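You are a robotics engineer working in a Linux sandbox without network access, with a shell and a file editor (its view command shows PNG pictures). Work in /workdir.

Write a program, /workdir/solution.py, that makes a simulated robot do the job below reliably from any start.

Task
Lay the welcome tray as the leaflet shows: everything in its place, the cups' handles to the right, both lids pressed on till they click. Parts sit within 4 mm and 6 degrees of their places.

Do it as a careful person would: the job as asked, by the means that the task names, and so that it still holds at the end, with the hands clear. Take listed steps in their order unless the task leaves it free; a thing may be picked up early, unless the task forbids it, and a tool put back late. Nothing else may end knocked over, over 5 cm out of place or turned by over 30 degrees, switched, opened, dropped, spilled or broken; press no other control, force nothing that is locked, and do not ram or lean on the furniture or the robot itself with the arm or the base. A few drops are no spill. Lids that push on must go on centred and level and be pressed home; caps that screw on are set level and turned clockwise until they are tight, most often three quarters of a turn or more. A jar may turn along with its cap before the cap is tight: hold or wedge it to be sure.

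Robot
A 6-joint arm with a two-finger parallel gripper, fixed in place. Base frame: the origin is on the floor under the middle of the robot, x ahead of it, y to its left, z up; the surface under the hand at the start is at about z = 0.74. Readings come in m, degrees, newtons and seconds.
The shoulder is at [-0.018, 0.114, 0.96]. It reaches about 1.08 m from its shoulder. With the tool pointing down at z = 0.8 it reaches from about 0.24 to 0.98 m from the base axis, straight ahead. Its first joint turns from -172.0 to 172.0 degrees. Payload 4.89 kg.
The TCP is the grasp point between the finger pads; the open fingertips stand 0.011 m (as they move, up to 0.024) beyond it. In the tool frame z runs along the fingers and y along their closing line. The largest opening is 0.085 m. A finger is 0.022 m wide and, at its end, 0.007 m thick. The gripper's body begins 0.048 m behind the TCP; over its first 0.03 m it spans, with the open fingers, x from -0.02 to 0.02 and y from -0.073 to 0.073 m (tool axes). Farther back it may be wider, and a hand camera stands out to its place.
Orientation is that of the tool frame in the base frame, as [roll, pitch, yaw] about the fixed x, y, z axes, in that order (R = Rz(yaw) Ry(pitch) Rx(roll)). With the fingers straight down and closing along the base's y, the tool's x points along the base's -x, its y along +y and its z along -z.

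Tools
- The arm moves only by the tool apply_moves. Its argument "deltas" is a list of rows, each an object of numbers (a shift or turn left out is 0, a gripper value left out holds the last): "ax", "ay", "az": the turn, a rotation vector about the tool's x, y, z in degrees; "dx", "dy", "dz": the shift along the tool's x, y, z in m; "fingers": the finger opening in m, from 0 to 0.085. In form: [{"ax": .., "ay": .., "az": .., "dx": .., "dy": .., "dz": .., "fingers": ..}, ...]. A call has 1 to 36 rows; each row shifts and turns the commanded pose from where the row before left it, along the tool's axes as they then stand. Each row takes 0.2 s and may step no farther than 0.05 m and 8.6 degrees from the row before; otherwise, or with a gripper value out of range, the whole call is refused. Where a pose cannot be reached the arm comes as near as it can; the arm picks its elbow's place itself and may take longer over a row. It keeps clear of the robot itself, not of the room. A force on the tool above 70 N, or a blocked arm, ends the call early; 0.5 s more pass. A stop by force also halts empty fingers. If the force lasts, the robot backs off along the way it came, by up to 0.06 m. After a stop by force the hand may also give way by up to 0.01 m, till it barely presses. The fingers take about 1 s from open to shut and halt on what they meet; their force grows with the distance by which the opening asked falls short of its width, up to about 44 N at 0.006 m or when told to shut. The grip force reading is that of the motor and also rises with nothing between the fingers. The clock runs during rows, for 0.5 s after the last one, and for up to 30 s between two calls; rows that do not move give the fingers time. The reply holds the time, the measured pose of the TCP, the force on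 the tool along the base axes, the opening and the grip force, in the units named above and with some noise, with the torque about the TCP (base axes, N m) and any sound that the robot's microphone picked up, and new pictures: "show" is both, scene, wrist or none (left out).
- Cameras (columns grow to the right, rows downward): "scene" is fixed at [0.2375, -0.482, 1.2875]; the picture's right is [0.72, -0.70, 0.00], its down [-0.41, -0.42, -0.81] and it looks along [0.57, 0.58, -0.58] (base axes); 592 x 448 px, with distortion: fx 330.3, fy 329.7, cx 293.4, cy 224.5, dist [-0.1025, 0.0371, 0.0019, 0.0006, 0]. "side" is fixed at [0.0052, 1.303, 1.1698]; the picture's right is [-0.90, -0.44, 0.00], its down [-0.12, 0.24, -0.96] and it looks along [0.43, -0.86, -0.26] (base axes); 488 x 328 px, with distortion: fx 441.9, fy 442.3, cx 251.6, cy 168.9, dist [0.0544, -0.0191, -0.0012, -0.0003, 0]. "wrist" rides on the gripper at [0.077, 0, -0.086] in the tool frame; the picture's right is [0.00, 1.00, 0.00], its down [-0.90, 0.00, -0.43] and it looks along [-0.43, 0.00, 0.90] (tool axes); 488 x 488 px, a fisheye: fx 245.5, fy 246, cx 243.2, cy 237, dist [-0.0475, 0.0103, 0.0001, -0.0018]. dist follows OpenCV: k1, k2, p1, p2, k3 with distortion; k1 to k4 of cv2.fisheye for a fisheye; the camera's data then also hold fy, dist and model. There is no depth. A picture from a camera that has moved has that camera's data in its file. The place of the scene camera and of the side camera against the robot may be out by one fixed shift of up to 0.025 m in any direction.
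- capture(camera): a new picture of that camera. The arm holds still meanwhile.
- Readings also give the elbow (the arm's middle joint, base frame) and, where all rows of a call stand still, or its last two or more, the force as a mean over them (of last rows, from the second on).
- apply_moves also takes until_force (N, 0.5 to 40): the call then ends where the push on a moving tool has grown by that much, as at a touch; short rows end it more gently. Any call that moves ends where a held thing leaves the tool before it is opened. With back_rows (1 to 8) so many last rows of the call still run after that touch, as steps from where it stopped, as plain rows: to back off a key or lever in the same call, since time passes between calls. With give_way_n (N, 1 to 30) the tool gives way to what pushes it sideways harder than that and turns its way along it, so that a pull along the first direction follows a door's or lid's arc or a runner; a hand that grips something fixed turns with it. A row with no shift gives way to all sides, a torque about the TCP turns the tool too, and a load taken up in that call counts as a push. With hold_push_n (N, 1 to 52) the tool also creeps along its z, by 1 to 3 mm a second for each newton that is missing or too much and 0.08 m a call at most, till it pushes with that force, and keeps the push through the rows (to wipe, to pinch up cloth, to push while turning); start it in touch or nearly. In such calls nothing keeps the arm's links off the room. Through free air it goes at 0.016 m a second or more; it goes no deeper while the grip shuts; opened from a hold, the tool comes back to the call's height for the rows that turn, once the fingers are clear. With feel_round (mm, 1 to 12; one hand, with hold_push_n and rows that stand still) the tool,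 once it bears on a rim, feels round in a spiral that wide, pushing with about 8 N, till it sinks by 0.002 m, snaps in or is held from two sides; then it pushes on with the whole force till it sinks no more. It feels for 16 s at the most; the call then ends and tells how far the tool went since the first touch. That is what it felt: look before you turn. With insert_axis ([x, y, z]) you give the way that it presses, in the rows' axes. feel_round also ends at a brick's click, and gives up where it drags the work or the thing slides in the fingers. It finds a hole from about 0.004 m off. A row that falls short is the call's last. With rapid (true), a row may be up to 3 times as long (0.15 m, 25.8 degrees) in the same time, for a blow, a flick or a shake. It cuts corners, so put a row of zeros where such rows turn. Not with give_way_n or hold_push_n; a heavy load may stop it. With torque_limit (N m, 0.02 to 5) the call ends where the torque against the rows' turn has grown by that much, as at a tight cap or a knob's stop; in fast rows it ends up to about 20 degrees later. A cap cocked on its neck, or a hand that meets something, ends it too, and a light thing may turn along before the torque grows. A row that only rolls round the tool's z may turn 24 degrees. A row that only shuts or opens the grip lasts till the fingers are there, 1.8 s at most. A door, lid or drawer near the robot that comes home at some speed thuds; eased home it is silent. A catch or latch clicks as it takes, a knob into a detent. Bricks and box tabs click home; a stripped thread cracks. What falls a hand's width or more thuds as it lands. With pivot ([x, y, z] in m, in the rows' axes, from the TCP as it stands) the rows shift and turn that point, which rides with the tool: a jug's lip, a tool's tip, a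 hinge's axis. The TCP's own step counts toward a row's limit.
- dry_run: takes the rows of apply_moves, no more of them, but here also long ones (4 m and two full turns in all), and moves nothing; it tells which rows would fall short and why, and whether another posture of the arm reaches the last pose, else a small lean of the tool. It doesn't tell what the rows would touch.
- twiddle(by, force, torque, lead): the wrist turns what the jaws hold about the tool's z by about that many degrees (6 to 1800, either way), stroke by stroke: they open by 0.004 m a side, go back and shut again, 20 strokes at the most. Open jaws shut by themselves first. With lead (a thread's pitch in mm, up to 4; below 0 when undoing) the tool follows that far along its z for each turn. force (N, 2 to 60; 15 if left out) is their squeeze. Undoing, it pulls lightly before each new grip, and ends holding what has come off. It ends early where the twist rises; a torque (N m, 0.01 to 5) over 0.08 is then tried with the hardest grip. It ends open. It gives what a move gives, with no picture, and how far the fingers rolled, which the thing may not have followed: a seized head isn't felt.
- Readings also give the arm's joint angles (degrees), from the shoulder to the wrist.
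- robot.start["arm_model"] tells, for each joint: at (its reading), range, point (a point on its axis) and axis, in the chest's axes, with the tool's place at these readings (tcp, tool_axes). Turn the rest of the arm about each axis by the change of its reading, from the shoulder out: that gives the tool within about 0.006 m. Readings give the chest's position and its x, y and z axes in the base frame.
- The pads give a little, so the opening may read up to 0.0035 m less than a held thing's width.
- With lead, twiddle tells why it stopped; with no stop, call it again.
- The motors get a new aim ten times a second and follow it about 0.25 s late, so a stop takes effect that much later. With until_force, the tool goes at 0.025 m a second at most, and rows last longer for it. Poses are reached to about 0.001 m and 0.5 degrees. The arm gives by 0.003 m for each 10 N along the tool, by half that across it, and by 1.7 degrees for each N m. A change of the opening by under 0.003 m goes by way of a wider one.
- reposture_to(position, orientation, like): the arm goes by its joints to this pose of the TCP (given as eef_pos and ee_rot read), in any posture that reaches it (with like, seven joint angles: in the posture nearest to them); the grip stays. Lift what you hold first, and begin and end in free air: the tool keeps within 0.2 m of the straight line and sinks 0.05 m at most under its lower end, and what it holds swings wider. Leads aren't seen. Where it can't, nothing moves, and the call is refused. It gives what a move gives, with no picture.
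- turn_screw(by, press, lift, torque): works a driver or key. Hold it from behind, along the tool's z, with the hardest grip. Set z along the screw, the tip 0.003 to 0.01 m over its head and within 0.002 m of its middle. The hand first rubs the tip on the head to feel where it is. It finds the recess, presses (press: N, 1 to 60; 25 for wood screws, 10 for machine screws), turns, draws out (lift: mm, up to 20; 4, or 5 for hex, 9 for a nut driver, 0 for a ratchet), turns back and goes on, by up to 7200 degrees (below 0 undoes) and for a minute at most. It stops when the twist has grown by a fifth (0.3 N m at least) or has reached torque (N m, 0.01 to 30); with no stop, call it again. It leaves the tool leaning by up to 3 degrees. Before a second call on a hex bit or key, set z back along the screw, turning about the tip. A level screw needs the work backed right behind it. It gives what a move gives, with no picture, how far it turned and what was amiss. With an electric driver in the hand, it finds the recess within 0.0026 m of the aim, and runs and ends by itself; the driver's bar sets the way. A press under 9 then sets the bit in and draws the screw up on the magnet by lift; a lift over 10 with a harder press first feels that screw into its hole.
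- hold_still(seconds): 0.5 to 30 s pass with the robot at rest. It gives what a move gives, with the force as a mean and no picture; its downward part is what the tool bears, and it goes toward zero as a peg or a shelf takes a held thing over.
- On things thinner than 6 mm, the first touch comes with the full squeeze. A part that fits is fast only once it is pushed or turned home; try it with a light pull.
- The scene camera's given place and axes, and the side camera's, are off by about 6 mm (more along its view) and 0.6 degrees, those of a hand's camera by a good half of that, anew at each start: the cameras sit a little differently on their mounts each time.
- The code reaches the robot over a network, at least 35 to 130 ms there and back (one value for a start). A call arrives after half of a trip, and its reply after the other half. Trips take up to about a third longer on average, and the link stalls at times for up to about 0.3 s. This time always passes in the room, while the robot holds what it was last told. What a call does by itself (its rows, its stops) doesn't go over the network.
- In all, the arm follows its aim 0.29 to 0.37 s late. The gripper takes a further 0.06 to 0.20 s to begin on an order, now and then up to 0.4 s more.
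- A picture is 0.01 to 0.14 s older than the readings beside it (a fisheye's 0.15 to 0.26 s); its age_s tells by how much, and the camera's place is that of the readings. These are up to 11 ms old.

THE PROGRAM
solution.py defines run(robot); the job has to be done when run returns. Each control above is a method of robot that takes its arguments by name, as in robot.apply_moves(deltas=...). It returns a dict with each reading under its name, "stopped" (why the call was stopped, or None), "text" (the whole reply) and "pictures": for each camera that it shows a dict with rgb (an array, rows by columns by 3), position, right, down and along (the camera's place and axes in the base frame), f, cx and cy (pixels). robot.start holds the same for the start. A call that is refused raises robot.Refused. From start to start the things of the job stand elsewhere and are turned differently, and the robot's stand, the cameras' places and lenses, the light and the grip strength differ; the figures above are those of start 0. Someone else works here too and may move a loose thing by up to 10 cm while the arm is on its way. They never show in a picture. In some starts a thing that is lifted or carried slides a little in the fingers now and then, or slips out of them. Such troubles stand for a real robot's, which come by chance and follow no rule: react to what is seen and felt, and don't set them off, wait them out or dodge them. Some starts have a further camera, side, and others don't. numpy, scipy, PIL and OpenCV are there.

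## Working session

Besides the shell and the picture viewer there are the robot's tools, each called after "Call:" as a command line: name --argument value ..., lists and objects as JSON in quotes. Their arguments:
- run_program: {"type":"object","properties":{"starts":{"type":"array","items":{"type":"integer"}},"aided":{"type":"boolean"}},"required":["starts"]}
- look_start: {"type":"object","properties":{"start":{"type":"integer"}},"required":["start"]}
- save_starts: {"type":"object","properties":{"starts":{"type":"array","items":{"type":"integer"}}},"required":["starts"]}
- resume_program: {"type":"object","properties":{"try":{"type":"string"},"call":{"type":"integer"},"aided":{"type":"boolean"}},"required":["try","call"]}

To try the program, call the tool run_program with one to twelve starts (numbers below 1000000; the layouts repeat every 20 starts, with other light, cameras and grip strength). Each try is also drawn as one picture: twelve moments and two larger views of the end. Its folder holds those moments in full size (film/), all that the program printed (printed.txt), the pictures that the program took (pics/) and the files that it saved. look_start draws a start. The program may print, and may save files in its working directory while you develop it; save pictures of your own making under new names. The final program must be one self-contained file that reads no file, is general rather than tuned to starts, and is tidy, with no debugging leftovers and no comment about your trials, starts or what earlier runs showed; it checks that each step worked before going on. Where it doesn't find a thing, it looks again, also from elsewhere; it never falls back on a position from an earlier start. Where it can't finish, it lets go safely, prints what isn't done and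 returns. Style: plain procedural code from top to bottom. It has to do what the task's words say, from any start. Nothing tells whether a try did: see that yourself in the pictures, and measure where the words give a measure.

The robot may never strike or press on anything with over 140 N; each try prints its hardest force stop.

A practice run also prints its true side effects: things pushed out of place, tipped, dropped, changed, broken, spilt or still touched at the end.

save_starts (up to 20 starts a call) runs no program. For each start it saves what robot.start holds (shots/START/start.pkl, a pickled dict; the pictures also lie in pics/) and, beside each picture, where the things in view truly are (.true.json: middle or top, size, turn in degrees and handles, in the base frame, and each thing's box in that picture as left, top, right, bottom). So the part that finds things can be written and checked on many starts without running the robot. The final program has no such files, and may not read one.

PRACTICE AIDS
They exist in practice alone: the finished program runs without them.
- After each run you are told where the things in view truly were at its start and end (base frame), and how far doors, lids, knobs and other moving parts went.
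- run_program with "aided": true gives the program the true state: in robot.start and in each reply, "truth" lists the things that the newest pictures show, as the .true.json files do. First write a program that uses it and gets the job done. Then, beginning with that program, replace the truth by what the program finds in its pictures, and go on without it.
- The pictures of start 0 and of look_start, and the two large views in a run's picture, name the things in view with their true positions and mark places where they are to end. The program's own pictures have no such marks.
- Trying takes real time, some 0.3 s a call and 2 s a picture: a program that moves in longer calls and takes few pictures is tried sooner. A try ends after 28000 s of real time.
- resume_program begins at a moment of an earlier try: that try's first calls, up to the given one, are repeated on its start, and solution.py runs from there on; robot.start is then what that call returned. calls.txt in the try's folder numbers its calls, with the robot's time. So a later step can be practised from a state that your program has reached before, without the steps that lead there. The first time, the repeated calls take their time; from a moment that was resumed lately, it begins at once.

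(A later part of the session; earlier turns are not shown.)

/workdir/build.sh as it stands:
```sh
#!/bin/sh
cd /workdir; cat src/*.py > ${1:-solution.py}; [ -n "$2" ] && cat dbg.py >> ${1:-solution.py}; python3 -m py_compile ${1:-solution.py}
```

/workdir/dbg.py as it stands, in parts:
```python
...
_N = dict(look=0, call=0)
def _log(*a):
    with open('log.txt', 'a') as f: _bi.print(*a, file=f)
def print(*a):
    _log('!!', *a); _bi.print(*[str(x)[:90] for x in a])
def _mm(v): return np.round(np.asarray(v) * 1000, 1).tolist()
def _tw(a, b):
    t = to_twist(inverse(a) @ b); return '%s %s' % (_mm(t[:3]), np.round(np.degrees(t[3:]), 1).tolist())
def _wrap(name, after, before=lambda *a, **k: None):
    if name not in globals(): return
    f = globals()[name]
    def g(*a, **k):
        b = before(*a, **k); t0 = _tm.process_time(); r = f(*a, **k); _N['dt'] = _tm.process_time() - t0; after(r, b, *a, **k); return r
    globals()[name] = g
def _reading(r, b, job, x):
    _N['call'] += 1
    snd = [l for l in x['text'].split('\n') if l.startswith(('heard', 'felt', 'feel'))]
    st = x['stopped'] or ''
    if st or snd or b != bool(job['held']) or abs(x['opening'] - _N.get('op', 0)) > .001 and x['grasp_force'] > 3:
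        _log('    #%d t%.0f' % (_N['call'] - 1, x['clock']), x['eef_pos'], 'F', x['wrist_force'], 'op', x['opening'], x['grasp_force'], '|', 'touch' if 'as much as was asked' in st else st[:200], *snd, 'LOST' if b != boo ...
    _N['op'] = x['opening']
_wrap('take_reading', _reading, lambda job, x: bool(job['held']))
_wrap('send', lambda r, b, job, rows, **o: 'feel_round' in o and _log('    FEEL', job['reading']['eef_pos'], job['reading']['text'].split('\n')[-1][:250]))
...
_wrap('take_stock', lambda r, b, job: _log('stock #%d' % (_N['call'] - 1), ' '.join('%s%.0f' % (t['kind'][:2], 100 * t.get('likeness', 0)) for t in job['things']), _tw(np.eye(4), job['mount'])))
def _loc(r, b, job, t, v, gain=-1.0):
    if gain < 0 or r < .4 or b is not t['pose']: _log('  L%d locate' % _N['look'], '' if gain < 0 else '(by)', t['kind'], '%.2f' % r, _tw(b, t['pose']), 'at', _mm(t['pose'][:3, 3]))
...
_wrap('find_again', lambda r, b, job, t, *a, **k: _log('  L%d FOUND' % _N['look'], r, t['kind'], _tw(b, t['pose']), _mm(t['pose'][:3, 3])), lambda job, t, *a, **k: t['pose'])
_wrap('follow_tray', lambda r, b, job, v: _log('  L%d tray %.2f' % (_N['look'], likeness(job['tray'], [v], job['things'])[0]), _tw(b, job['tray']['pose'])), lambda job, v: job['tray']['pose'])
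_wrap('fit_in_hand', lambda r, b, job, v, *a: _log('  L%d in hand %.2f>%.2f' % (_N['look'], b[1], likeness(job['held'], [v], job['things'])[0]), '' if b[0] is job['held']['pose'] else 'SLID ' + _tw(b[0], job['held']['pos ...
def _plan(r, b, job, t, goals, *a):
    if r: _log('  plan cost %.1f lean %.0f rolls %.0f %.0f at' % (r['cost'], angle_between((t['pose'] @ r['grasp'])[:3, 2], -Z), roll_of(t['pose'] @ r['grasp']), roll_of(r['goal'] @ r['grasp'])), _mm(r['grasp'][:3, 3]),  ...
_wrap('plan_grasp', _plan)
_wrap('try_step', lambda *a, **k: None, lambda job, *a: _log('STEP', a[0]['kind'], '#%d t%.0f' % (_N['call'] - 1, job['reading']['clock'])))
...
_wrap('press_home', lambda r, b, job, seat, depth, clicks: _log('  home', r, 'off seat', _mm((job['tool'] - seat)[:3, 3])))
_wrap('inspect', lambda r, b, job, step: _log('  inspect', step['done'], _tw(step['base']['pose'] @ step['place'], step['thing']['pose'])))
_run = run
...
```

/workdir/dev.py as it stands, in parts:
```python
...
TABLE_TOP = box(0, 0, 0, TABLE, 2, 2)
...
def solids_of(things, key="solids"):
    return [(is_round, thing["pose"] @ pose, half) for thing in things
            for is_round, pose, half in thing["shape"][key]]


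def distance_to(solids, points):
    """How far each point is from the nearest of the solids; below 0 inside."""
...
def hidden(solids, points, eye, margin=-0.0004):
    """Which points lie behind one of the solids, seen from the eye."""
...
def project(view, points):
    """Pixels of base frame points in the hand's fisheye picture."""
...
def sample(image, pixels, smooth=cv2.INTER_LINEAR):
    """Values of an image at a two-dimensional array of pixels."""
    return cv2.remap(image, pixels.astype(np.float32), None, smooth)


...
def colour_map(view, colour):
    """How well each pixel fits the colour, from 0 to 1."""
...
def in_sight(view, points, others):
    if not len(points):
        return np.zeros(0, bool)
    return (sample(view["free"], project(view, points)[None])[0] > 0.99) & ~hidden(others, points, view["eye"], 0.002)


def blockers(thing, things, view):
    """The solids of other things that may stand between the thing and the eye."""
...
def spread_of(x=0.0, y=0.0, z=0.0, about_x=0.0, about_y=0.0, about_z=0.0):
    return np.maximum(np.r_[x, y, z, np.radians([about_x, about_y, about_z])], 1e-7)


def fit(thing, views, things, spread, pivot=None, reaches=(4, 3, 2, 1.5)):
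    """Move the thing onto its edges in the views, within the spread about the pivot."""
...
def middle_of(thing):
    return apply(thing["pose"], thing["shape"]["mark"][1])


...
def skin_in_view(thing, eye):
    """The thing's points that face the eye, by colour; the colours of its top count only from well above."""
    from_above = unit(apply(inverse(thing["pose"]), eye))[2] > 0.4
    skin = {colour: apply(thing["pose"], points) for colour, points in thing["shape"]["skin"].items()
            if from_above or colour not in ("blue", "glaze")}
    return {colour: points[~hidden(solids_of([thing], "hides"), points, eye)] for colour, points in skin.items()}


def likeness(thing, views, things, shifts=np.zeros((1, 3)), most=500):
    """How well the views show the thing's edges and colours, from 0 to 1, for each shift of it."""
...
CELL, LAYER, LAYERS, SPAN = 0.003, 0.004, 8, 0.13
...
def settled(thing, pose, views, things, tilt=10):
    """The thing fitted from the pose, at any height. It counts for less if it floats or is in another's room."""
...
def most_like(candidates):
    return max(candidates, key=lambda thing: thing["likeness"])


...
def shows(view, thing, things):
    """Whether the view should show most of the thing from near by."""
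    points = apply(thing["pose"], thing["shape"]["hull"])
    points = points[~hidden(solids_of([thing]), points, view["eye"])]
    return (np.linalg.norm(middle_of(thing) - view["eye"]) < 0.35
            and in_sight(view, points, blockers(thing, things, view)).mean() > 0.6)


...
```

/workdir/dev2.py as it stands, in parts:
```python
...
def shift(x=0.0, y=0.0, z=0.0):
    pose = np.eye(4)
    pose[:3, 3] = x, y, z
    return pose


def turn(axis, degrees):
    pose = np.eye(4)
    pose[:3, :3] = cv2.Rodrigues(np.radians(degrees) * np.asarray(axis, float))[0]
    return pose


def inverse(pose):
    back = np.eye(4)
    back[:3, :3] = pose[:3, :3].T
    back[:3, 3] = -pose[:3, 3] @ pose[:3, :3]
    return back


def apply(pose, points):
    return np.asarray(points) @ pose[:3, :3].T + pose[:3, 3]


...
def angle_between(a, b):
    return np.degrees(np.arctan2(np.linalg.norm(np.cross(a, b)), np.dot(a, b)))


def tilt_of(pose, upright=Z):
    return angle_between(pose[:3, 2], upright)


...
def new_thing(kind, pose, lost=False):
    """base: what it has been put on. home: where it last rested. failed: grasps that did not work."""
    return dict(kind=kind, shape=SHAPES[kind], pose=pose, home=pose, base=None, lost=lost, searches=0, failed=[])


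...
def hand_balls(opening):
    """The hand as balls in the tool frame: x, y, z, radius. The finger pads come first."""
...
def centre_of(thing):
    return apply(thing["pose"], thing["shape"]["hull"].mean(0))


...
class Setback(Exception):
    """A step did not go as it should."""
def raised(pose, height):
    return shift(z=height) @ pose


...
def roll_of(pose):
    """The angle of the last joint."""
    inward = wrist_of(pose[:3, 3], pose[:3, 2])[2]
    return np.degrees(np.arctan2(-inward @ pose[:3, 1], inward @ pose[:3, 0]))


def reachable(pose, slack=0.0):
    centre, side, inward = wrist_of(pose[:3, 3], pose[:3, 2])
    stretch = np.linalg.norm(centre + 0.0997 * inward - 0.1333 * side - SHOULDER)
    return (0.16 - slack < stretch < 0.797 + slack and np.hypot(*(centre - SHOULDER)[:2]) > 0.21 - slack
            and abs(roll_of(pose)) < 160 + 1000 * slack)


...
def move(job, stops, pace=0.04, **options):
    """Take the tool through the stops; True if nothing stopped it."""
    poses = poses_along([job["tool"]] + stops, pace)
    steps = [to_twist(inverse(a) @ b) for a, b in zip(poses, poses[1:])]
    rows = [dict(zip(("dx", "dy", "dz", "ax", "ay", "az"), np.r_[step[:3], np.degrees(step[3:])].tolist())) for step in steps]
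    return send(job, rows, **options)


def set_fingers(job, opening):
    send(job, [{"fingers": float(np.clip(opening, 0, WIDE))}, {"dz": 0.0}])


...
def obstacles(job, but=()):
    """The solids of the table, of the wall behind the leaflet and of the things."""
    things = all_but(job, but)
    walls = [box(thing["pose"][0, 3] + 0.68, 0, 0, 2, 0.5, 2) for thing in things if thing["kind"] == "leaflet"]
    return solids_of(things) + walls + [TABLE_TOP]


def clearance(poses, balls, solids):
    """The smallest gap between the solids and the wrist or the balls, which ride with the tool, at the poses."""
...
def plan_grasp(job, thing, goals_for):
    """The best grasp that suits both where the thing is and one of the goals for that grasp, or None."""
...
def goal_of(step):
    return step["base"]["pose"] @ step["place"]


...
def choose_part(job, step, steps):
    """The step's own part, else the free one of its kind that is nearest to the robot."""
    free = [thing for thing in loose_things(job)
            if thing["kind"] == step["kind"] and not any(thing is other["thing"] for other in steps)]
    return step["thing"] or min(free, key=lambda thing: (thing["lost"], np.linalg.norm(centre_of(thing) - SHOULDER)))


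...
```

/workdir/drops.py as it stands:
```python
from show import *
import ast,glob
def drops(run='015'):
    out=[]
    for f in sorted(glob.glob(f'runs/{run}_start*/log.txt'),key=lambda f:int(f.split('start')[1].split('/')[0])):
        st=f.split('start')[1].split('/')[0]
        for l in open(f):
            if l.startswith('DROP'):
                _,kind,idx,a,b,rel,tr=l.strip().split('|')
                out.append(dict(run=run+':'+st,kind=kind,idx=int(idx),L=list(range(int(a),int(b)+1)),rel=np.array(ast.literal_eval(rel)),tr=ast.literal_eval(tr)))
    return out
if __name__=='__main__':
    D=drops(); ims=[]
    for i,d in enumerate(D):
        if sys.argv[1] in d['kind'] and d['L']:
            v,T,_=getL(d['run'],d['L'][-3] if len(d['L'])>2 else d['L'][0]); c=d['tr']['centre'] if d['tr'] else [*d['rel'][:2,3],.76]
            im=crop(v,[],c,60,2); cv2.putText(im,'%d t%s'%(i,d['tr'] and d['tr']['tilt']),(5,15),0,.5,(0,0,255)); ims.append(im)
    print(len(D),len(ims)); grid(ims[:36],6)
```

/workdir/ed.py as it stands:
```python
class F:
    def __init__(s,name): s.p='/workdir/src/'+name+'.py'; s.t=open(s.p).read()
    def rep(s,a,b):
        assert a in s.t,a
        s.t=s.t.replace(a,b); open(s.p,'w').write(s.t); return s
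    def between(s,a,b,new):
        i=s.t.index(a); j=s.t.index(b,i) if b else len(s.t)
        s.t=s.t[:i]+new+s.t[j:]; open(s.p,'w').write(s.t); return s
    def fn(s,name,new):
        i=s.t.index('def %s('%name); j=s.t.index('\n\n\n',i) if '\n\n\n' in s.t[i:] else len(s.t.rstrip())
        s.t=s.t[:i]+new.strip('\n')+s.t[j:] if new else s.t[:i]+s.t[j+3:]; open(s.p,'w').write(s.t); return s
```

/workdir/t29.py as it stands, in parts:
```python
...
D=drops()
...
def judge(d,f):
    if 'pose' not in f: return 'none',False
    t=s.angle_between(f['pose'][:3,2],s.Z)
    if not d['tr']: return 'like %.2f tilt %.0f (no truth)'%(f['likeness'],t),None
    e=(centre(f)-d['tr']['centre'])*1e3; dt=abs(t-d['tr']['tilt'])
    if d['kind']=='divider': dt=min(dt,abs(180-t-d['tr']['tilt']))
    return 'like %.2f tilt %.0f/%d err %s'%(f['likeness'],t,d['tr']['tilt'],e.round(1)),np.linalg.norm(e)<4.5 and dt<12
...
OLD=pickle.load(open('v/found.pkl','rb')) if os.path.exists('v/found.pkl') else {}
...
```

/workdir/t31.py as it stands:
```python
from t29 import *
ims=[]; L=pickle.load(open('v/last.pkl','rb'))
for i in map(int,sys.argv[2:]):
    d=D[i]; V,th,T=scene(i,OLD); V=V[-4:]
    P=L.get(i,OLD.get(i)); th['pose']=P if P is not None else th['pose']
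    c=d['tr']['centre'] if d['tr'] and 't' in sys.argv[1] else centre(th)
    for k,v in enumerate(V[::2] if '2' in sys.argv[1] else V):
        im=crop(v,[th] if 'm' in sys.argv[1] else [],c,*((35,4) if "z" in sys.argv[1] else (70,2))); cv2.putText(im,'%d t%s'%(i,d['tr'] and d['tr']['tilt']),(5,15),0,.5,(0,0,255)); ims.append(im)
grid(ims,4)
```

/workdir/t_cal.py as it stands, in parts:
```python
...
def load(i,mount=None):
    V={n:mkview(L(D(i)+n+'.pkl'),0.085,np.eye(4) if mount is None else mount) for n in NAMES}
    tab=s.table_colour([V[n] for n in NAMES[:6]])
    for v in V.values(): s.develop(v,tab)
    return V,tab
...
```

```bash
cd /workdir; export OMP_NUM_THREADS=1 OPENBLAS_NUM_THREADS=1; python3 - <<'E'
t=open('dbg.py').read()
a=t.index("def _wrap("); b=t.index("def _reading")
t=t[:a]+'''def _wrap(name, after, before=lambda *a, **k: None):
    f = globals()[name]
    def g(*a, **k):
        b = before(*a, **k); t0 = _tm.process_time(); r = f(*a, **k); _N['dt'] = _tm.process_time() - t0; after(r, b, *a, **k); return r
    globals()[name] = g
'''+t[b:]
t=t.replace("""_wrap('take_reading', _reading, lambda job, x: bool(job['held']))""","""_take = take_reading
def take_reading(job, x):
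    b = bool(job['held'])
    try: _take(job, x)
    finally: _reading(None, b, job, x)""")
a=t.index("def _loc("); b=t.index("_wrap('follow_tray'")
t=t[:a]+'''_wrap('locate', lambda r, b, job, t, v: _log('  L%d locate ' % _N['look'], t['kind'], '%.2f' % r, _tw(b, t['pose']), 'at', _mm(t['pose'][:3, 3])), lambda job, t, v: t['pose'])
def _truth(job, t):
    word = t['kind'].split()[0]; h = t['shape']['hull']; c = apply(t['pose'], (h.min(0) + h.max(0)) / 2)
    near = [x for x in job['reading'].get('truth') or [] if isinstance(x, dict) and word in x['name'] and 'stand' not in x['name'] and 'centre' in x]
    if not near: return ''
    x = min(near, key=lambda x: np.linalg.norm(x['centre'] - c)); return 'truth err %s tilt %s' % (_mm(c - x['centre']), x.get('tilt'))
_wrap('find_again', lambda r, b, job, t: _log('  L%d FOUND' % _N['look'], not t['lost'], t['kind'], 'tilt %.0f' % tilt_of(t['pose']), _mm(centre_of(t)), 'moved', _mm(centre_of(t) - b), _truth(job, t)), lambda job, t: centre_of(t))
_wrap('search_fallen', lambda r, b, t, V, T, mid: _log('    L%d search' % _N['look'], t['kind'], len(V), _mm(mid), '%.2f tilt %.0f' % (r['likeness'], tilt_of(r['pose'])), _mm(centre_of(r)), '%.0fs' % _N['dt']))
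_wrap('set_aside', lambda *a: None, lambda job, t: _log(' ASIDE', t['kind'], '#%d' % (_N['call'] - 1)))
'''+t[b:]
a=t.index("    if r: _log('  plan cost"); b=t.index("_wrap('plan_grasp'")
t=t[:a]+'''    if not r: return _log('  NO PLAN', t['kind'], '%.0fs' % _N['dt'])
    _log('  plan cost %.1f lean %.0f>%.0f rolls %.0f %.0f tilt %.0f>%.0f at' % (r['cost'], tilt_of(t['pose'] @ r['grasp'], -Z), tilt_of(r['goal'] @ r['grasp'], -Z), roll_of(t['pose'] @ r['grasp']), roll_of(r['goal'] @ r['grasp']), tilt_of(t['pose']), tilt_of(r['goal'])), _mm(r['grasp'][:3, 3]), 'w %.3f open %.3f' % (r['width'], r['opening']), 'from', _mm(t['pose'][:3, 3]), '%.0fs' % _N['dt'])
'''+t[b:]
t=t.replace("_tw(step['base']['pose'] @ step['place'], step['thing']['pose'])","_tw(goal_of(step), step['thing']['pose'])")
open('dbg.py','w').write(t)
E
cat > harn_inj.py <<'E'


# ================================================================ development only: deliberate drops
_pick, _dropped, _rng = pick, [], []
def pick(job, thing, plan):
    _pick(job, thing, plan)
    if not _rng: _rng.append(np.random.default_rng(int(abs(job['tray']['pose'][0, 3]) * 1e6)))
    rng, kind = _rng[0], thing['kind']
    if any(thing is t for t in _dropped): return
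    _dropped.append(thing)
    if rng.uniform() > _RATE.get(kind.split()[-1], 0): return
    move(job, [raised(job['tool'], rng.uniform(.03, .06))], 0.025)
    if kind == 'spoon': tilt = turn(X, rng.choice([-1, 1]) * rng.uniform(0, 55)) @ turn(Y, rng.uniform(-15, 15))
    elif kind == 'divider': tilt = turn(X, rng.normal(0, 4)) @ turn(Y, rng.normal(0, 6))
    else:
        a = rng.uniform(0, 6.28); tilt = turn([np.cos(a), np.sin(a), 0], rng.uniform(25, 50))
    tip = shift(z=.02); goal = job['tool'] @ tip @ tilt @ inverse(tip)
    hull = apply(job['in hand'], thing['shape']['hull'])
    for extra in (0, .01, .02, .03):
        g = raised(goal, extra)
        if reachable(g) and clearance([g], np.vstack([hand_balls(plan['opening']), np.c_[hull, 0 * hull[:, 0]]]), obstacles(job, [thing])) > .008:
            move(job, [raised(job['tool'], extra + 1e-4), g], .02); break
    job['held'], thing['lost'] = None, True
    set_fingers(job, job['grip'] + .012)
    _log('DROPPED', kind)
    raise Setback('dropped on purpose')
E
cat > t_plan.py <<'E'
import dev2 as s, numpy as np, pickle, time, sys
def scene(i):
    T=[s.new_thing(k,P) for k,P in pickle.load(open(f'v/det{i}.pkl','rb'))]
    pl=[t['pose'][:2,3] for t in T if t['kind']!='leaflet']
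    for st in list(T): T+=[s.new_thing(st['kind'].split()[0],st['pose']@x) for x in st['shape'].get('slots',[])]
    return dict(things=T,held=None,area=(np.min(pl,0),np.max(pl,0)))
if __name__=='__main__':
  for i in eval(sys.argv[1]):
    job=scene(i); T=job['things']; out=[]; t0=time.time()
    steps=[dict(kind=k,on=on,place=p,depth=d,thing=None) for k,on,p,d in s.STEPS]
    for st in steps:
        base=next(t for t in T if t['kind']==st['on']); t=st['thing']=s.choose_part(job,st,steps); kind=st['kind']
        G=[(0,base['pose']@st['place']@w) for w in t['shape']['twins']]
        p=s.plan_grasp(job,t,lambda g:G)
        out.append(kind[:2]+('NONE' if p is None else '%.1f'%p['cost']+('/%.0f'%l if (l:=s.angle_between(p['grasp'][:3,2],-s.Z))>1 else '')))
        t['base']=base; t['pose']=base['pose']@st['place']
    print(i,' '.join(out),'%.0fs'%(time.time()-t0),flush=True)
E
./build.sh dev2.py; python3 t_plan.py 'range(0,20,2)'
```

```text
0 ra1.7/7 di0.0 di0.0 re0.2 gr0.3 ye0.3 co0.0 su0.0 li1.4 li1.4 mi0.3 mi0.3 mi0.3 mi0.3 cu0.4 cu0.1 sp1.8/7 sp0.6 17s
2 ra0.3 di0.0 di0.0 re1.1/7 gr0.2 ye0.3 co0.0 su0.0 li1.4 li1.4 mi0.3 mi0.3 mi0.3 mi0.3 cu0.2 cu0.1 sp1.8/7 sp0.5 19s
4 ra0.3 di0.0 di0.0 re4.2/30 gr0.3 ye4.3/30 co0.0 su0.0 li1.4 li1.4 mi0.3 mi0.3 mi0.3 mi0.3 cu0.3 cu1.2/7 sp1.8/7 sp0.5 21s
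6 ra0.3 di0.0 di0.1 re4.2/30 gr0.2 ye0.3 co0.0 su0.0 li1.4 li1.4 mi0.3 mi0.3 mi0.3 mi1.2/7 cu0.6 cu0.2 sp1.8/7 sp0.5 22s
8 ra0.2 di0.0 di0.0 re0.2 gr0.2 ye1.2/7 co0.0 su0.0 li1.4 li1.4 mi0.3 mi0.3 mi0.4 mi0.3 cu0.2 cu0.2 sp1.8/7 sp0.6 21s
10 ra0.3 di0.0 di0.0 re3.2/23 gr0.2 ye5.5/38 co0.0 su0.0 li1.4 li1.4 mi0.3 mi0.3 mi0.3 mi0.3 cu0.1 cu0.6 sp1.8/7 sp0.5 21s
12 ra0.3 di0.0 di0.0 re0.2 gr0.2 ye2.2/15 co0.0 su0.0 li1.4 li1.4 mi0.3 mi0.3 mi0.3 mi0.3 cu0.2 cu0.5 sp1.8/7 sp0.6 20s
14 ra0.2 di0.0 di0.1 re0.2 gr0.2 ye1.2/7 co0.0 su0.0 li1.4 li1.4 mi0.3 mi0.3 mi0.3 mi0.3 cu0.5 cu0.1 sp1.8/7 sp0.5 23s
16 ra0.4 di0.0 di0.0 re1.7/7 gr0.3 ye0.3 co0.0 su0.0 li1.4 li1.4 mi0.3 mi0.3 mi0.3 mi0.3 cu0.2 cu0.3 sp1.8/7 sp0.6 25s
18 ra0.3 di0.0 di0.0 re4.2/30 gr0.2 ye2.1/15 co0.0 su1.9/15 li1.4 li1.4 mi0.3 mi0.3 mi1.2/7 mi1.2/7 cu0.5 cu0.1 sp2.3/7 sp1.0 32s
```

```bash
cd /workdir
timeout 570 sh -c 'while pgrep -f "python3 t29.py" >/dev/null; do sleep 5; done'; cat v/t29.log; ls -la v/t29.txt
```

```text
-rw-r--r-- 1 agent agent 7424 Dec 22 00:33 v/t29.txt
```

```bash
cd /workdir; pgrep -af t29.py; timeout 560 sh -c 'while pgrep -f "python3 t29.p[y]" >/dev/null; do sleep 5; done'; cat v/t29.log; ls -la v/t29.txt
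```

```text
-rw-r--r-- 1 agent agent 10796 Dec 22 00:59 v/t29.txt
```

```bash
cd /workdir; grep -v ' ok ' v/t29.txt | grep -v 'like 0.[789].*tilt [012] (no truth)'; grep ' ok ' v/t29.txt | awk '{k=$2; for(i=1;i<=NF;i++) if($i=="like") v=$(i+1); a[k]=a[k]" "v} END{for(k in a) print k, a[k]}'; awk '{print $NF}' v/t29.txt | sort -n | sed -n '1p;95p;$p'
```

```text
36 coffee canister BAD like 0.44 tilt 144/90 err [115.4 -73.  747.1] 8s
149 coffee canister BAD like 0.43 tilt 79/20 err [ 8969.4   785.1 60741.7] 8s
110 cup BAD like 0.62 tilt 91/90 err [-2.5 -1.3 -7.2] 19s
70 divider BAD like 0.76 tilt 88/90 err [-18.6 -73.3  15.8] 20s
87 divider BAD like 0.74 tilt 88/90 err [105.  -52.4   5.8] 12s
104 divider BAD like 0.73 tilt 46/110 err [-131.9   11.8    7.6] 11s
135 divider BAD like 0.65 tilt 75/107 err [-0.9 -2.4  5.3] 24s
144 divider BAD like 0.58 tilt 85/57 err [-19.7  26.8 -18.8] 15s
151 divider BAD like 0.69 tilt 84/90 err [-72.9 131.6 764.8] 12s
166 divider BAD like 0.62 tilt 48/90 err [ 126.3 -185.6   19.5] 13s
175 divider BAD like 0.71 tilt 87/90 err [85.1 16.2 -9.6] 13s
181 divider BAD like 0.69 tilt 87/90 err [-111.8   82.     8.7] 14s
2 lid ? like 0.49 tilt 69 (no truth) 7s
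152 lid ? like 0.65 tilt 136 (no truth) 9s
30 milk BAD like 0.71 tilt 169/84 err [ 3.   0.1 -1.9] 10s
90 milk ? like 0.64 tilt 164 (no truth) 5s
100 milk BAD like 0.73 tilt 175/84 err [-0.5  0.8 -0.7] 8s
112 milk BAD like 0.43 tilt 88/180 err [ 71.  113.8 745. ] 6s
143 milk BAD like 0.72 tilt 97/84 err [-0.3 -0.9 -2. ] 7s
147 milk BAD like 0.79 tilt 0/0 err [729.7 -77.8 744. ] 8s
153 milk BAD like 0.63 tilt 165/0 err [730.5 -74.7 744. ] 8s
189 milk BAD like 0.74 tilt 178/84 err [ 0.   0.5 -0.2] 9s
1 spoon BAD like 0.85 tilt 168/180 err [-0.4  1.   0.7] 12s
161 spoon BAD like 0.77 tilt 125/144 err [ 2.3 -2.8 -1.2] 12s
59 sugar canister BAD like 0.40 tilt 55/90 err [325.7 -95.2 751.6] 11s
185 sugar canister BAD like 0.41 tilt 8/44 err [ 9017.9  -156.1 60754.9] 7s
divider  0.60 0.65 0.67 0.75 0.60 0.65 0.65 0.74 0.75 0.71 0.77 0.82 0.76 0.83 0.75
red  0.88 0.90 0.87 0.89 0.83 0.86 0.84 0.84 0.84
yellow  0.86 0.81 0.84 0.83 0.89 0.85 0.87 0.88 0.86 0.88 0.90 0.80
sugar  0.79 0.80 0.78 0.85 0.85 0.82 0.77 0.86 0.79 0.79
spoon  0.76 0.81 0.76 0.73 0.79 0.84 0.84 0.78 0.78 0.81 0.76 0.79 0.82 0.74 0.76 0.80 0.80 0.77
cup  0.66 0.58 0.64 0.74 0.75 0.73 0.73 0.70 0.66 0.78 0.73 0.75 0.74 0.73 0.71 0.74 0.64 0.77 0.77 0.80 0.74 0.61 0.72
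coffee  0.77 0.75 0.81 0.75 0.74 0.76 0.75 0.75 0.78
rack  0.86 0.81 0.80 0.88 0.81 0.76 0.84 0.78 0.79 0.82 0.83 0.78
milk  0.85 0.88 0.89 0.90 0.91 0.73 0.80 0.93 0.81 0.80 0.87 0.87 0.90 0.91 0.87 0.87 0.81 0.91 0.84 0.82
green  0.85 0.83 0.86 0.84 0.84 0.85 0.78 0.84 0.83 0.86 0.88 0.84
5s
11s
40s
```

```bash
cd /workdir; export OMP_NUM_THREADS=1 OPENBLAS_NUM_THREADS=1; python3 t31.py m2 166 175 181 104 87 70 110 152; cat > t34.py <<'E'
from t29 import *
from dev import *
for i in map(int,sys.argv[1:]):
    d=D[i]; V,th,T=scene(i,OLD); V=V[-4:]; c=np.array(d['tr']['centre']); tries=[]; h=th['shape']['hull']
    for yaw in range(0,360,15):
      for side in ((0,) if not th['shape']['period'] else range(0,360,45)):
        P=shift(*c)@turn(Z,yaw)@turn(Y,d['tr']['tilt'])@turn(Z,side)@shift(*-(h.min(0)+h.max(0))/2)
        tries.append((likeness(dict(th,pose=P),V,T)[0],yaw,side,P))
    f=most_like(settled(th,t[3],V,T) for t in sorted(tries,key=lambda t:-t[0])[:6])
    print(i,d['kind'],judge(d,f),'raw %.2f'%likeness(f,V,T)[0],[(c,round(float(np.mean(np.concatenate([sample(colour_map(v,c),project(v,p)[None])[0] for v in V for cc,p in skin_in_view(f,v['eye']).items() if cc==c and len(p)] or [[0]]))),2)) for c in th['shape']['skin']])
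E
python3 t34.py 30 100 189 143 166 175 181 135 144 110
```

```text
30 milk ('like 0.79 tilt 83/84 err [0.2 0.6 0.7]', np.True_) raw 0.79 [('white', 0.86), ('blue', 0.0)]
100 milk ('like 0.66 tilt 84/84 err [-0.1 -0.3  0.5]', np.True_) raw 0.66 [('white', 0.93), ('blue', 0.38)]
189 milk ('like 0.68 tilt 85/84 err [ 0.2 -0.2  0.5]', np.True_) raw 0.68 [('white', 0.94), ('blue', 0.42)]
143 milk ('like 0.70 tilt 97/84 err [-0.1 -1.  -2.4]', np.False_) raw 0.73 [('white', 0.84), ('blue', 0.0)]
166 divider ('like 0.58 tilt 91/90 err [-0.1  0.4 -0.6]', np.True_) raw 0.58 [('brown', 0.35)]
175 divider ('like 0.64 tilt 90/90 err [ 0.5 -0.2  0. ]', np.True_) raw 0.64 [('brown', 0.46)]
181 divider ('like 0.69 tilt 90/90 err [-0.4 -0.1 -0. ]', np.True_) raw 0.69 [('brown', 0.54)]
135 divider ('like 0.54 tilt 102/107 err [ 1.3 -2.8  3.1]', np.True_) raw 0.54 [('brown', 0.59)]
144 divider ('like 0.69 tilt 58/57 err [ 0.1 -0.1 -1. ]', np.True_) raw 0.69 [('brown', 0.6)]
110 cup ('like 0.60 tilt 91/90 err [-2.  -0.8  7.6]', np.False_) raw 0.60 [('teal', 0.49), ('glaze', 0.7)]
```

View /workdir/v/a.png

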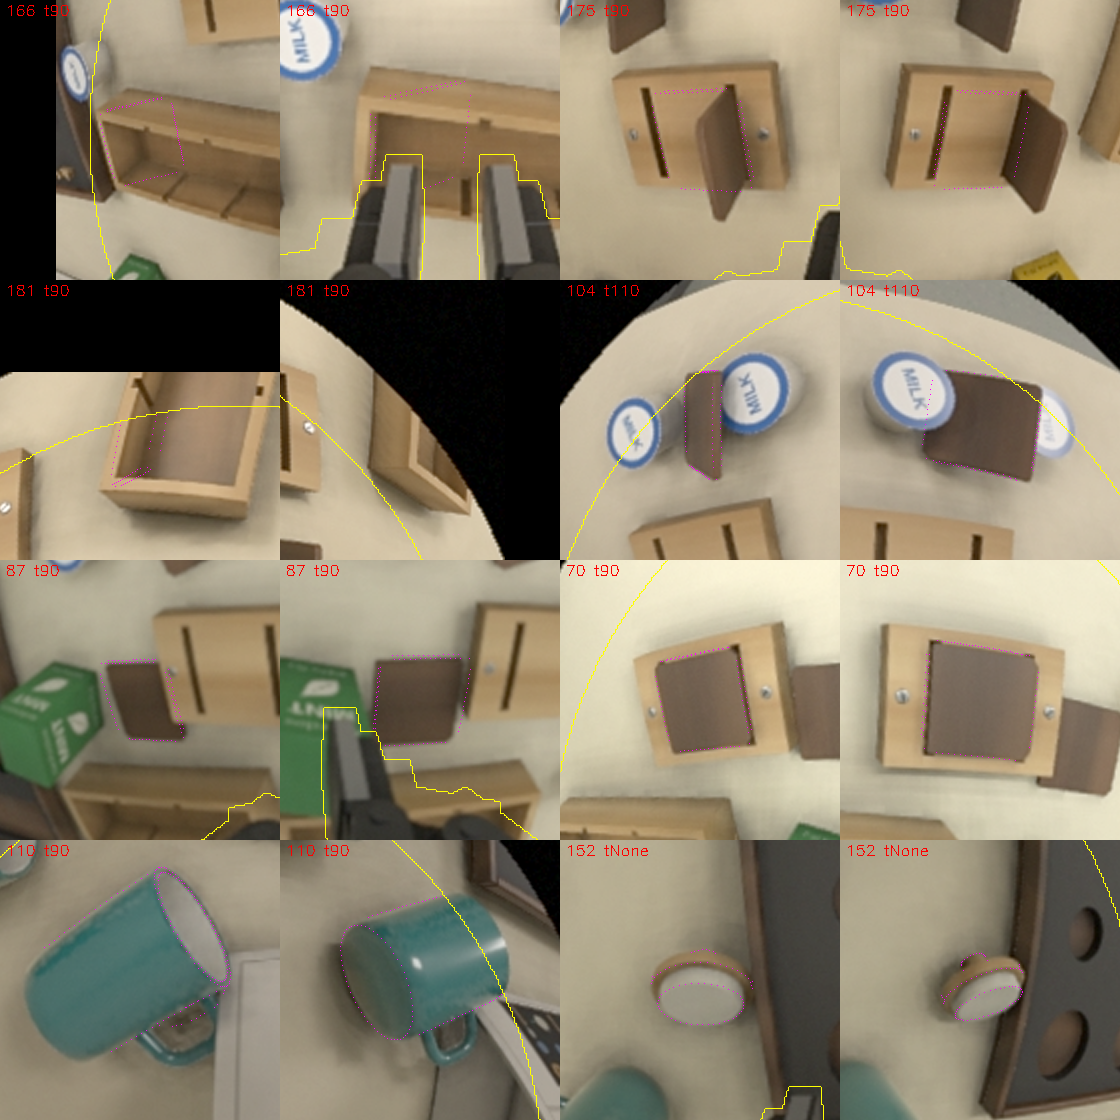

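```bash
cd /workdir; export OMP_NUM_THREADS=1 OPENBLAS_NUM_THREADS=1; cat > t35.py <<'E'
from t29 import *
from dev import *
old=pickle.load(open('v/last1.pkl','rb'))
def tints(th,V,T,col):
    out=[]
    for v in V:
        p=skin_in_view(th,v['eye']).get(col)
        if p is None or not len(p): continue
        p=p[in_sight(v,p,blockers(th,T,v))]
        if len(p)>5: out.append(np.median(sample(v['tint'],project(v,p)[None])[0],0))
    return np.array(out)
fmt=lambda a:' '.join('(%.2f %.2f %.2f)'%tuple(x) for x in a)
for i in (0,6,22,31,38,48,64,80,97,113,166,175,181,16,54):
    V,th,T=scene(i,OLD); V=V[-4:]; th['pose']=old[i] if i>160 else OLD[i]
    print(i,D[i]['tr']['tilt'],fmt(tints(th,V,T,'brown')))
L=pickle.load(open('v/last.pkl','rb'))
for i in (166,175,181):
    V,th,T=scene(i,OLD); V=V[-4:]; th['pose']=L[i]; print('false',i,fmt(tints(th,V,T,'brown')))
for i,d in enumerate(D):
    if d['kind']=='milk' and d['tr'] and 70<d['tr']['tilt']<100 and OLD.get(i) is not None:
        V,th,T=scene(i,OLD); V=V[-4:]; th['pose']=OLD[i]; print('milk',i,fmt(tints(th,V,T,'blue')))
    if d['kind']=='cup' and d['tr'] and 70<d['tr']['tilt']<100 and OLD.get(i) is not None:
        V,th,T=scene(i,OLD); V=V[-4:]; th['pose']=OLD[i]; print('cup',i,fmt(tints(th,V,T,'teal')))
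E
python3 t35.py
```

```text
0 90 (0.15 -0.02 -0.67) (0.20 -0.07 -0.96) (0.13 0.02 -0.66) (0.08 0.05 -0.54)
6 95 (0.12 0.02 -0.54) (0.20 -0.09 -0.89) (0.17 -0.03 -0.64) (0.11 0.04 -0.66)
22 90 (0.19 -0.09 -0.69) (0.21 -0.13 -0.88) (0.20 -0.10 -0.73) (0.14 -0.01 -0.58)
31 90 (0.15 -0.01 -0.69) (0.19 -0.08 -0.92) (0.13 0.01 -0.67) (0.07 0.05 -0.53)
38 81 (0.19 -0.08 -0.78) (0.20 -0.13 -1.03) (0.17 -0.03 -0.76) (0.09 0.05 -0.49)
48 90 (0.17 -0.05 -1.07) (0.19 -0.13 -1.34) (0.10 0.01 -0.84) (0.08 0.02 -0.80)
64 71 (0.20 -0.12 -1.02) (0.19 -0.12 -1.19) (0.14 0.01 -0.77) (0.09 0.06 -0.68)
80 90 (0.21 -0.13 -0.95) (0.22 -0.13 -1.13) (0.16 -0.02 -0.94) (0.09 0.04 -0.77)
97 110 (0.26 -0.20 -1.14) (0.22 -0.22 -1.29) (0.26 -0.19 -1.21) (0.22 -0.12 -1.03)
113 115 (0.21 -0.16 -1.18) (0.25 -0.19 -1.12) (0.21 -0.11 -0.96) (0.22 -0.13 -1.09)
166 90 (0.12 0.01 -0.59) (0.19 -0.06 -0.81) (0.12 0.01 -0.59) (0.09 0.03 -0.49)
175 90 (0.18 -0.13 -1.04) (0.09 -0.04 -0.65) (0.14 -0.07 -1.20) (0.05 0.02 -0.43)
181 90 (0.19 -0.14 -1.00) (0.10 -0.04 -0.64) (0.16 -0.14 -1.18) (0.07 0.01 -0.44)
16 0 (0.16 -0.13 -0.98) (0.07 -0.06 -0.70) (0.13 -0.11 -1.08) (0.05 -0.02 -0.37)
54 0 (0.23 -0.19 -1.13) (0.21 -0.20 -1.09) (0.27 -0.28 -1.40) (0.17 -0.08 -0.89)
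false 166 (0.23 -0.33 -1.01) (0.24 -0.37 -1.12) (0.24 -0.32 -0.90) (0.23 -0.28 -0.72)
false 175 
false 181 (0.21 -0.27 -0.93) (0.17 -0.17 -0.50)
cup 5 (-0.42 0.15 -0.65) (-0.44 0.13 -0.67) (-0.47 0.14 -0.56) (-0.36 0.16 -0.65)
cup 13 (-0.30 0.07 -0.66) (-0.44 0.14 -0.59) (-0.33 0.07 -0.85) (-0.42 0.11 -0.51)
cup 21 (-0.52 0.11 -0.57) (-0.54 0.13 -0.61) (-0.42 0.12 -0.66) (-0.49 0.09 -0.59)
cup 28 (-0.47 0.10 -0.61) (-0.52 0.12 -0.67) (-0.50 0.12 -0.63) (-0.45 0.10 -0.60)
milk 30 
milk 34 (-0.14 0.29 -0.54)
cup 37 (-0.30 0.07 -0.57) (-0.37 0.08 -0.67) (-0.38 0.12 -0.69) (-0.42 0.10 -0.66)
cup 45 (-0.41 0.08 -0.62) (-0.56 0.13 -0.59) (-0.50 0.13 -0.72) (-0.55 0.13 -0.68)
milk 47 
cup 53 (-0.50 0.12 -0.69) (-0.39 0.12 -0.81) (-0.43 0.08 -0.93) (-0.48 0.12 -0.84)
cup 61 (-0.55 0.14 -0.65) (-0.46 0.12 -0.82) (-0.49 0.13 -0.73) (-0.55 0.13 -0.72)
cup 69 (-0.49 0.14 -0.75) (-0.57 0.15 -0.47) (-0.57 0.13 -0.54) (-0.57 0.14 -0.64)
cup 86 (-0.32 0.10 -0.59) (-0.39 0.14 -0.58) (-0.42 0.08 -1.02) (-0.35 0.09 -0.88)
milk 100 
cup 103 (-0.37 0.11 -0.55) (-0.46 0.15 -0.67) (-0.50 0.12 -0.82) (-0.37 0.11 -0.60)
cup 110 (-0.21 0.10 -0.53) (-0.41 0.14 -0.45) (-0.50 0.15 -0.50) (-0.38 0.14 -0.48)
cup 118 (-0.29 0.11 -0.51) (-0.44 0.10 -0.81) (-0.43 0.11 -0.80) (-0.42 0.11 -0.66)
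cup 125 (-0.53 0.15 -0.80) (-0.56 0.14 -0.71) (-0.28 0.06 -0.60) (-0.43 0.13 -0.68)
cup 141 (-0.37 0.14 -0.63) (-0.38 0.14 -0.50) (-0.44 0.14 -0.76) (-0.54 0.14 -0.82)
milk 143 
milk 159 
cup 172 (-0.49 0.12 -0.68) (-0.51 0.10 -0.71) (-0.34 0.08 -0.55) (-0.52 0.12 -0.68)
cup 180 (-0.50 0.14 -0.62) (-0.34 0.15 -0.60) (-0.39 0.10 -0.74) (-0.35 0.10 -0.66)
cup 187 (-0.46 0.14 -0.68) (-0.28 0.12 -0.43) (-0.48 0.13 -0.52) (-0.55 0.15 -0.57)
milk 189 
```

```bash
cd /workdir; export OMP_NUM_THREADS=1 OPENBLAS_NUM_THREADS=1; cat > /tmp/e5.py <<'E'
from ed import F
F('c_vision').rep('"brown": [((0.19, -0.17, -1.0), (0.05, 0.08, 0.35))],','"brown": [((0.2, -0.15, -1.05), (0.05, 0.065, 0.35)), ((0.125, 0.0, -0.68), (0.045, 0.045, 0.25))],'
 ).rep('((-0.55, 0.66, -0.5), (0.15, 0.12, 0.3))],','((-0.55, 0.66, -0.5), (0.15, 0.12, 0.3)),\n             ((-0.2, 0.34, -0.9), (0.09, 0.1, 0.4))],')
f=F('d_find')
f.rep('''    shape, poses = thing["shape"], []
''','''    shape, poses = thing["shape"], []
    jogs = np.stack(np.meshgrid(*[[-0.002, 0, 0.002]] * 3), -1).reshape(-1, 3)
''')
f.rep('''            peaks.append((scores.max(), shift(*middle + CELL * np.array([x - half, y - half]), LAYER * z) @ pose))
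        poses += [pose for _, pose in sorted(peaks, key=lambda peak: -peak[0])[:4]]
''','''            pose = shift(*middle + CELL * np.array([x - half, y - half]), LAYER * z) @ pose
            scores = likeness(dict(thing, pose=pose), views, things, jogs, most=70)
            peaks.append((scores.max(), shift(*jogs[scores.argmax()]) @ pose))
        poses += [pose for _, pose in sorted(peaks, key=lambda peak: -peak[0])[:3]]
''')
f.fn('settled','''def share_in_sight(view, thing, things):
    """The share of the thing's near side that the view should show."""
    points = apply(thing["pose"], thing["shape"]["hull"])
    points = points[~hidden(solids_of([thing]), points, view["eye"])]
    return in_sight(view, points, blockers(thing, things, view)).sum() / max(1, len(points))


def settled(thing, pose, views, things, tilt=10):
    """The thing fitted from the pose, at any height. It counts for less if it floats, sinks in or hardly shows."""
    thing = dict(thing, pose=pose)
    fit(thing, views, things, spread_of(0.01, 0.01, 0.01, tilt, tilt, 10), shift(*centre_of(thing)), (6, 4, 3, 2, 1.5))
    gap = distance_to(solids_of(things) + [TABLE_TOP], apply(thing["pose"], thing["shape"]["hull"])).min()
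    shown = sum(share_in_sight(view, thing, things) for view in views)
    thing["likeness"] = likeness(thing, views, things)[0] * min(1, shown / 1.2) - 15 * np.clip(abs(gap) - 0.003, 0, 0.02)
    return thing''')
f.rep('''        best = most_like([best] + [settled(thing, pivot @ jog @ inverse(pivot) @ best["pose"], views, things) for jog in jogs])
''','''        poses = [pivot @ jog @ inverse(pivot) @ best["pose"] for jog in jogs]
        poses += [best["pose"] @ turn(Z, angle) for angle in range(20, 360, 20) if thing["kind"] == "cup"]
        best = most_like([best] + [settled(thing, pose, views, things) for pose in poses])
''')
F('g_handle').fn('shows','''def shows(view, thing, things):
    """Whether the view should show most of the thing from near by."""
    return np.linalg.norm(middle_of(thing) - view["eye"]) < 0.35 and share_in_sight(view, thing, things) > 0.6''')
E
PYTHONPATH=. python3 /tmp/e5.py; ./build.sh dev.py; time timeout 580 python3 t29.py divider 30 100 189 143 110 34 47 66 159 178 90; cat v/t29.txt
```

```text
110 cup BAD like 0.62 tilt 91/90 err [-2.4 -1.3 -7.3] 49s
0 divider ok like 0.83 tilt 89/90 err [ 0.7 -0.2 -1.1] 20s
6 divider ok like 0.85 tilt 84/95 err [ 0.1  0.5 -0.4] 19s
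16 divider ok like 0.79 tilt 0/0 err [-0.1  0.7  0. ] 19s
22 divider ok like 0.84 tilt 90/90 err [-0.2 -0.1 -0.2] 21s
31 divider ok like 0.86 tilt 90/90 err [ 0.9 -0.7 -0.6] 21s
38 divider BAD like 0.90 tilt 90/81 err [-127.1  -83.7  -19.9] 21s
48 divider ok like 0.86 tilt 90/90 err [ 0.5 -0.3 -0.6] 26s
54 divider BAD like 0.84 tilt 88/0 err [-60.8 -91.8 -26.8] 22s
64 divider ok like 0.90 tilt 71/71 err [-0.1 -0.1 -0.2] 23s
70 divider ok like 0.88 tilt 90/90 err [ 0.8 -0.   0.1] 24s
80 divider ok like 0.86 tilt 89/90 err [ 0.4 -0.2 -1.5] 24s
87 divider ok like 0.82 tilt 90/90 err [ 0.6  0.1 -0.6] 21s
97 divider ok like 0.79 tilt 73/110 err [-0.8 -0.  -1.6] 21s
104 divider BAD like 0.84 tilt 46/110 err [-131.9   11.7    7.6] 22s
113 divider ok like 0.86 tilt 65/115 err [ 0.4  0.6 -0.2] 24s
119 divider ok like 0.78 tilt 33/33 err [0.6 0.1 0.1] 24s
128 divider ok like 0.85 tilt 74/107 err [-0.6  0.1  0.3] 23s
135 divider BAD like 0.77 tilt 89/107 err [-149.4  -23.4   -8.9] 22s
144 divider ok like 0.76 tilt 58/57 err [ 0.1 -0.1 -1. ] 22s
151 divider BAD like 0.58 tilt 37/90 err [-116.  -128.9  763.1] 20s
160 divider ok like 0.84 tilt 69/111 err [ 0.5  0.3 -1. ] 22s
166 divider ok like 0.87 tilt 89/90 err [-0.8 -0.3  0.4] 21s
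175 divider ok like 0.80 tilt 90/90 err [ 0.5 -0.2  0. ] 21s
181 divider ok like 0.83 tilt 90/90 err [-0.4 -0.1 -0.1] 21s
30 milk ok like 0.79 tilt 83/84 err [0.2 0.6 0.7] 10s
34 milk ok like 0.77 tilt 90/89 err [0.2 0.1 0.3] 10s
47 milk ok like 0.79 tilt 81/84 err [ 0.7 -1.   0.8] 10s
66 milk ok like 0.81 tilt 179/180 err [ 0.3 -0.1 -0.5] 10s
90 milk ? like 0.63 tilt 26 (no truth) 9s
100 milk ok like 0.81 tilt 84/84 err [-0.  -0.2  0.5] 11s
143 milk ok like 0.79 tilt 85/84 err [ 0.4 -0.   0.2] 10s
159 milk ok like 0.81 tilt 84/84 err [0.7 0.2 0.8] 13s
178 milk ok like 0.82 tilt 180/180 err [-0.1  0.4 -0.7] 9s
189 milk ok like 0.81 tilt 85/84 err [ 0.2 -0.2  0.5] 10s
real	6m18.133s
user	11m18.201s
sys	0m1.731s
```

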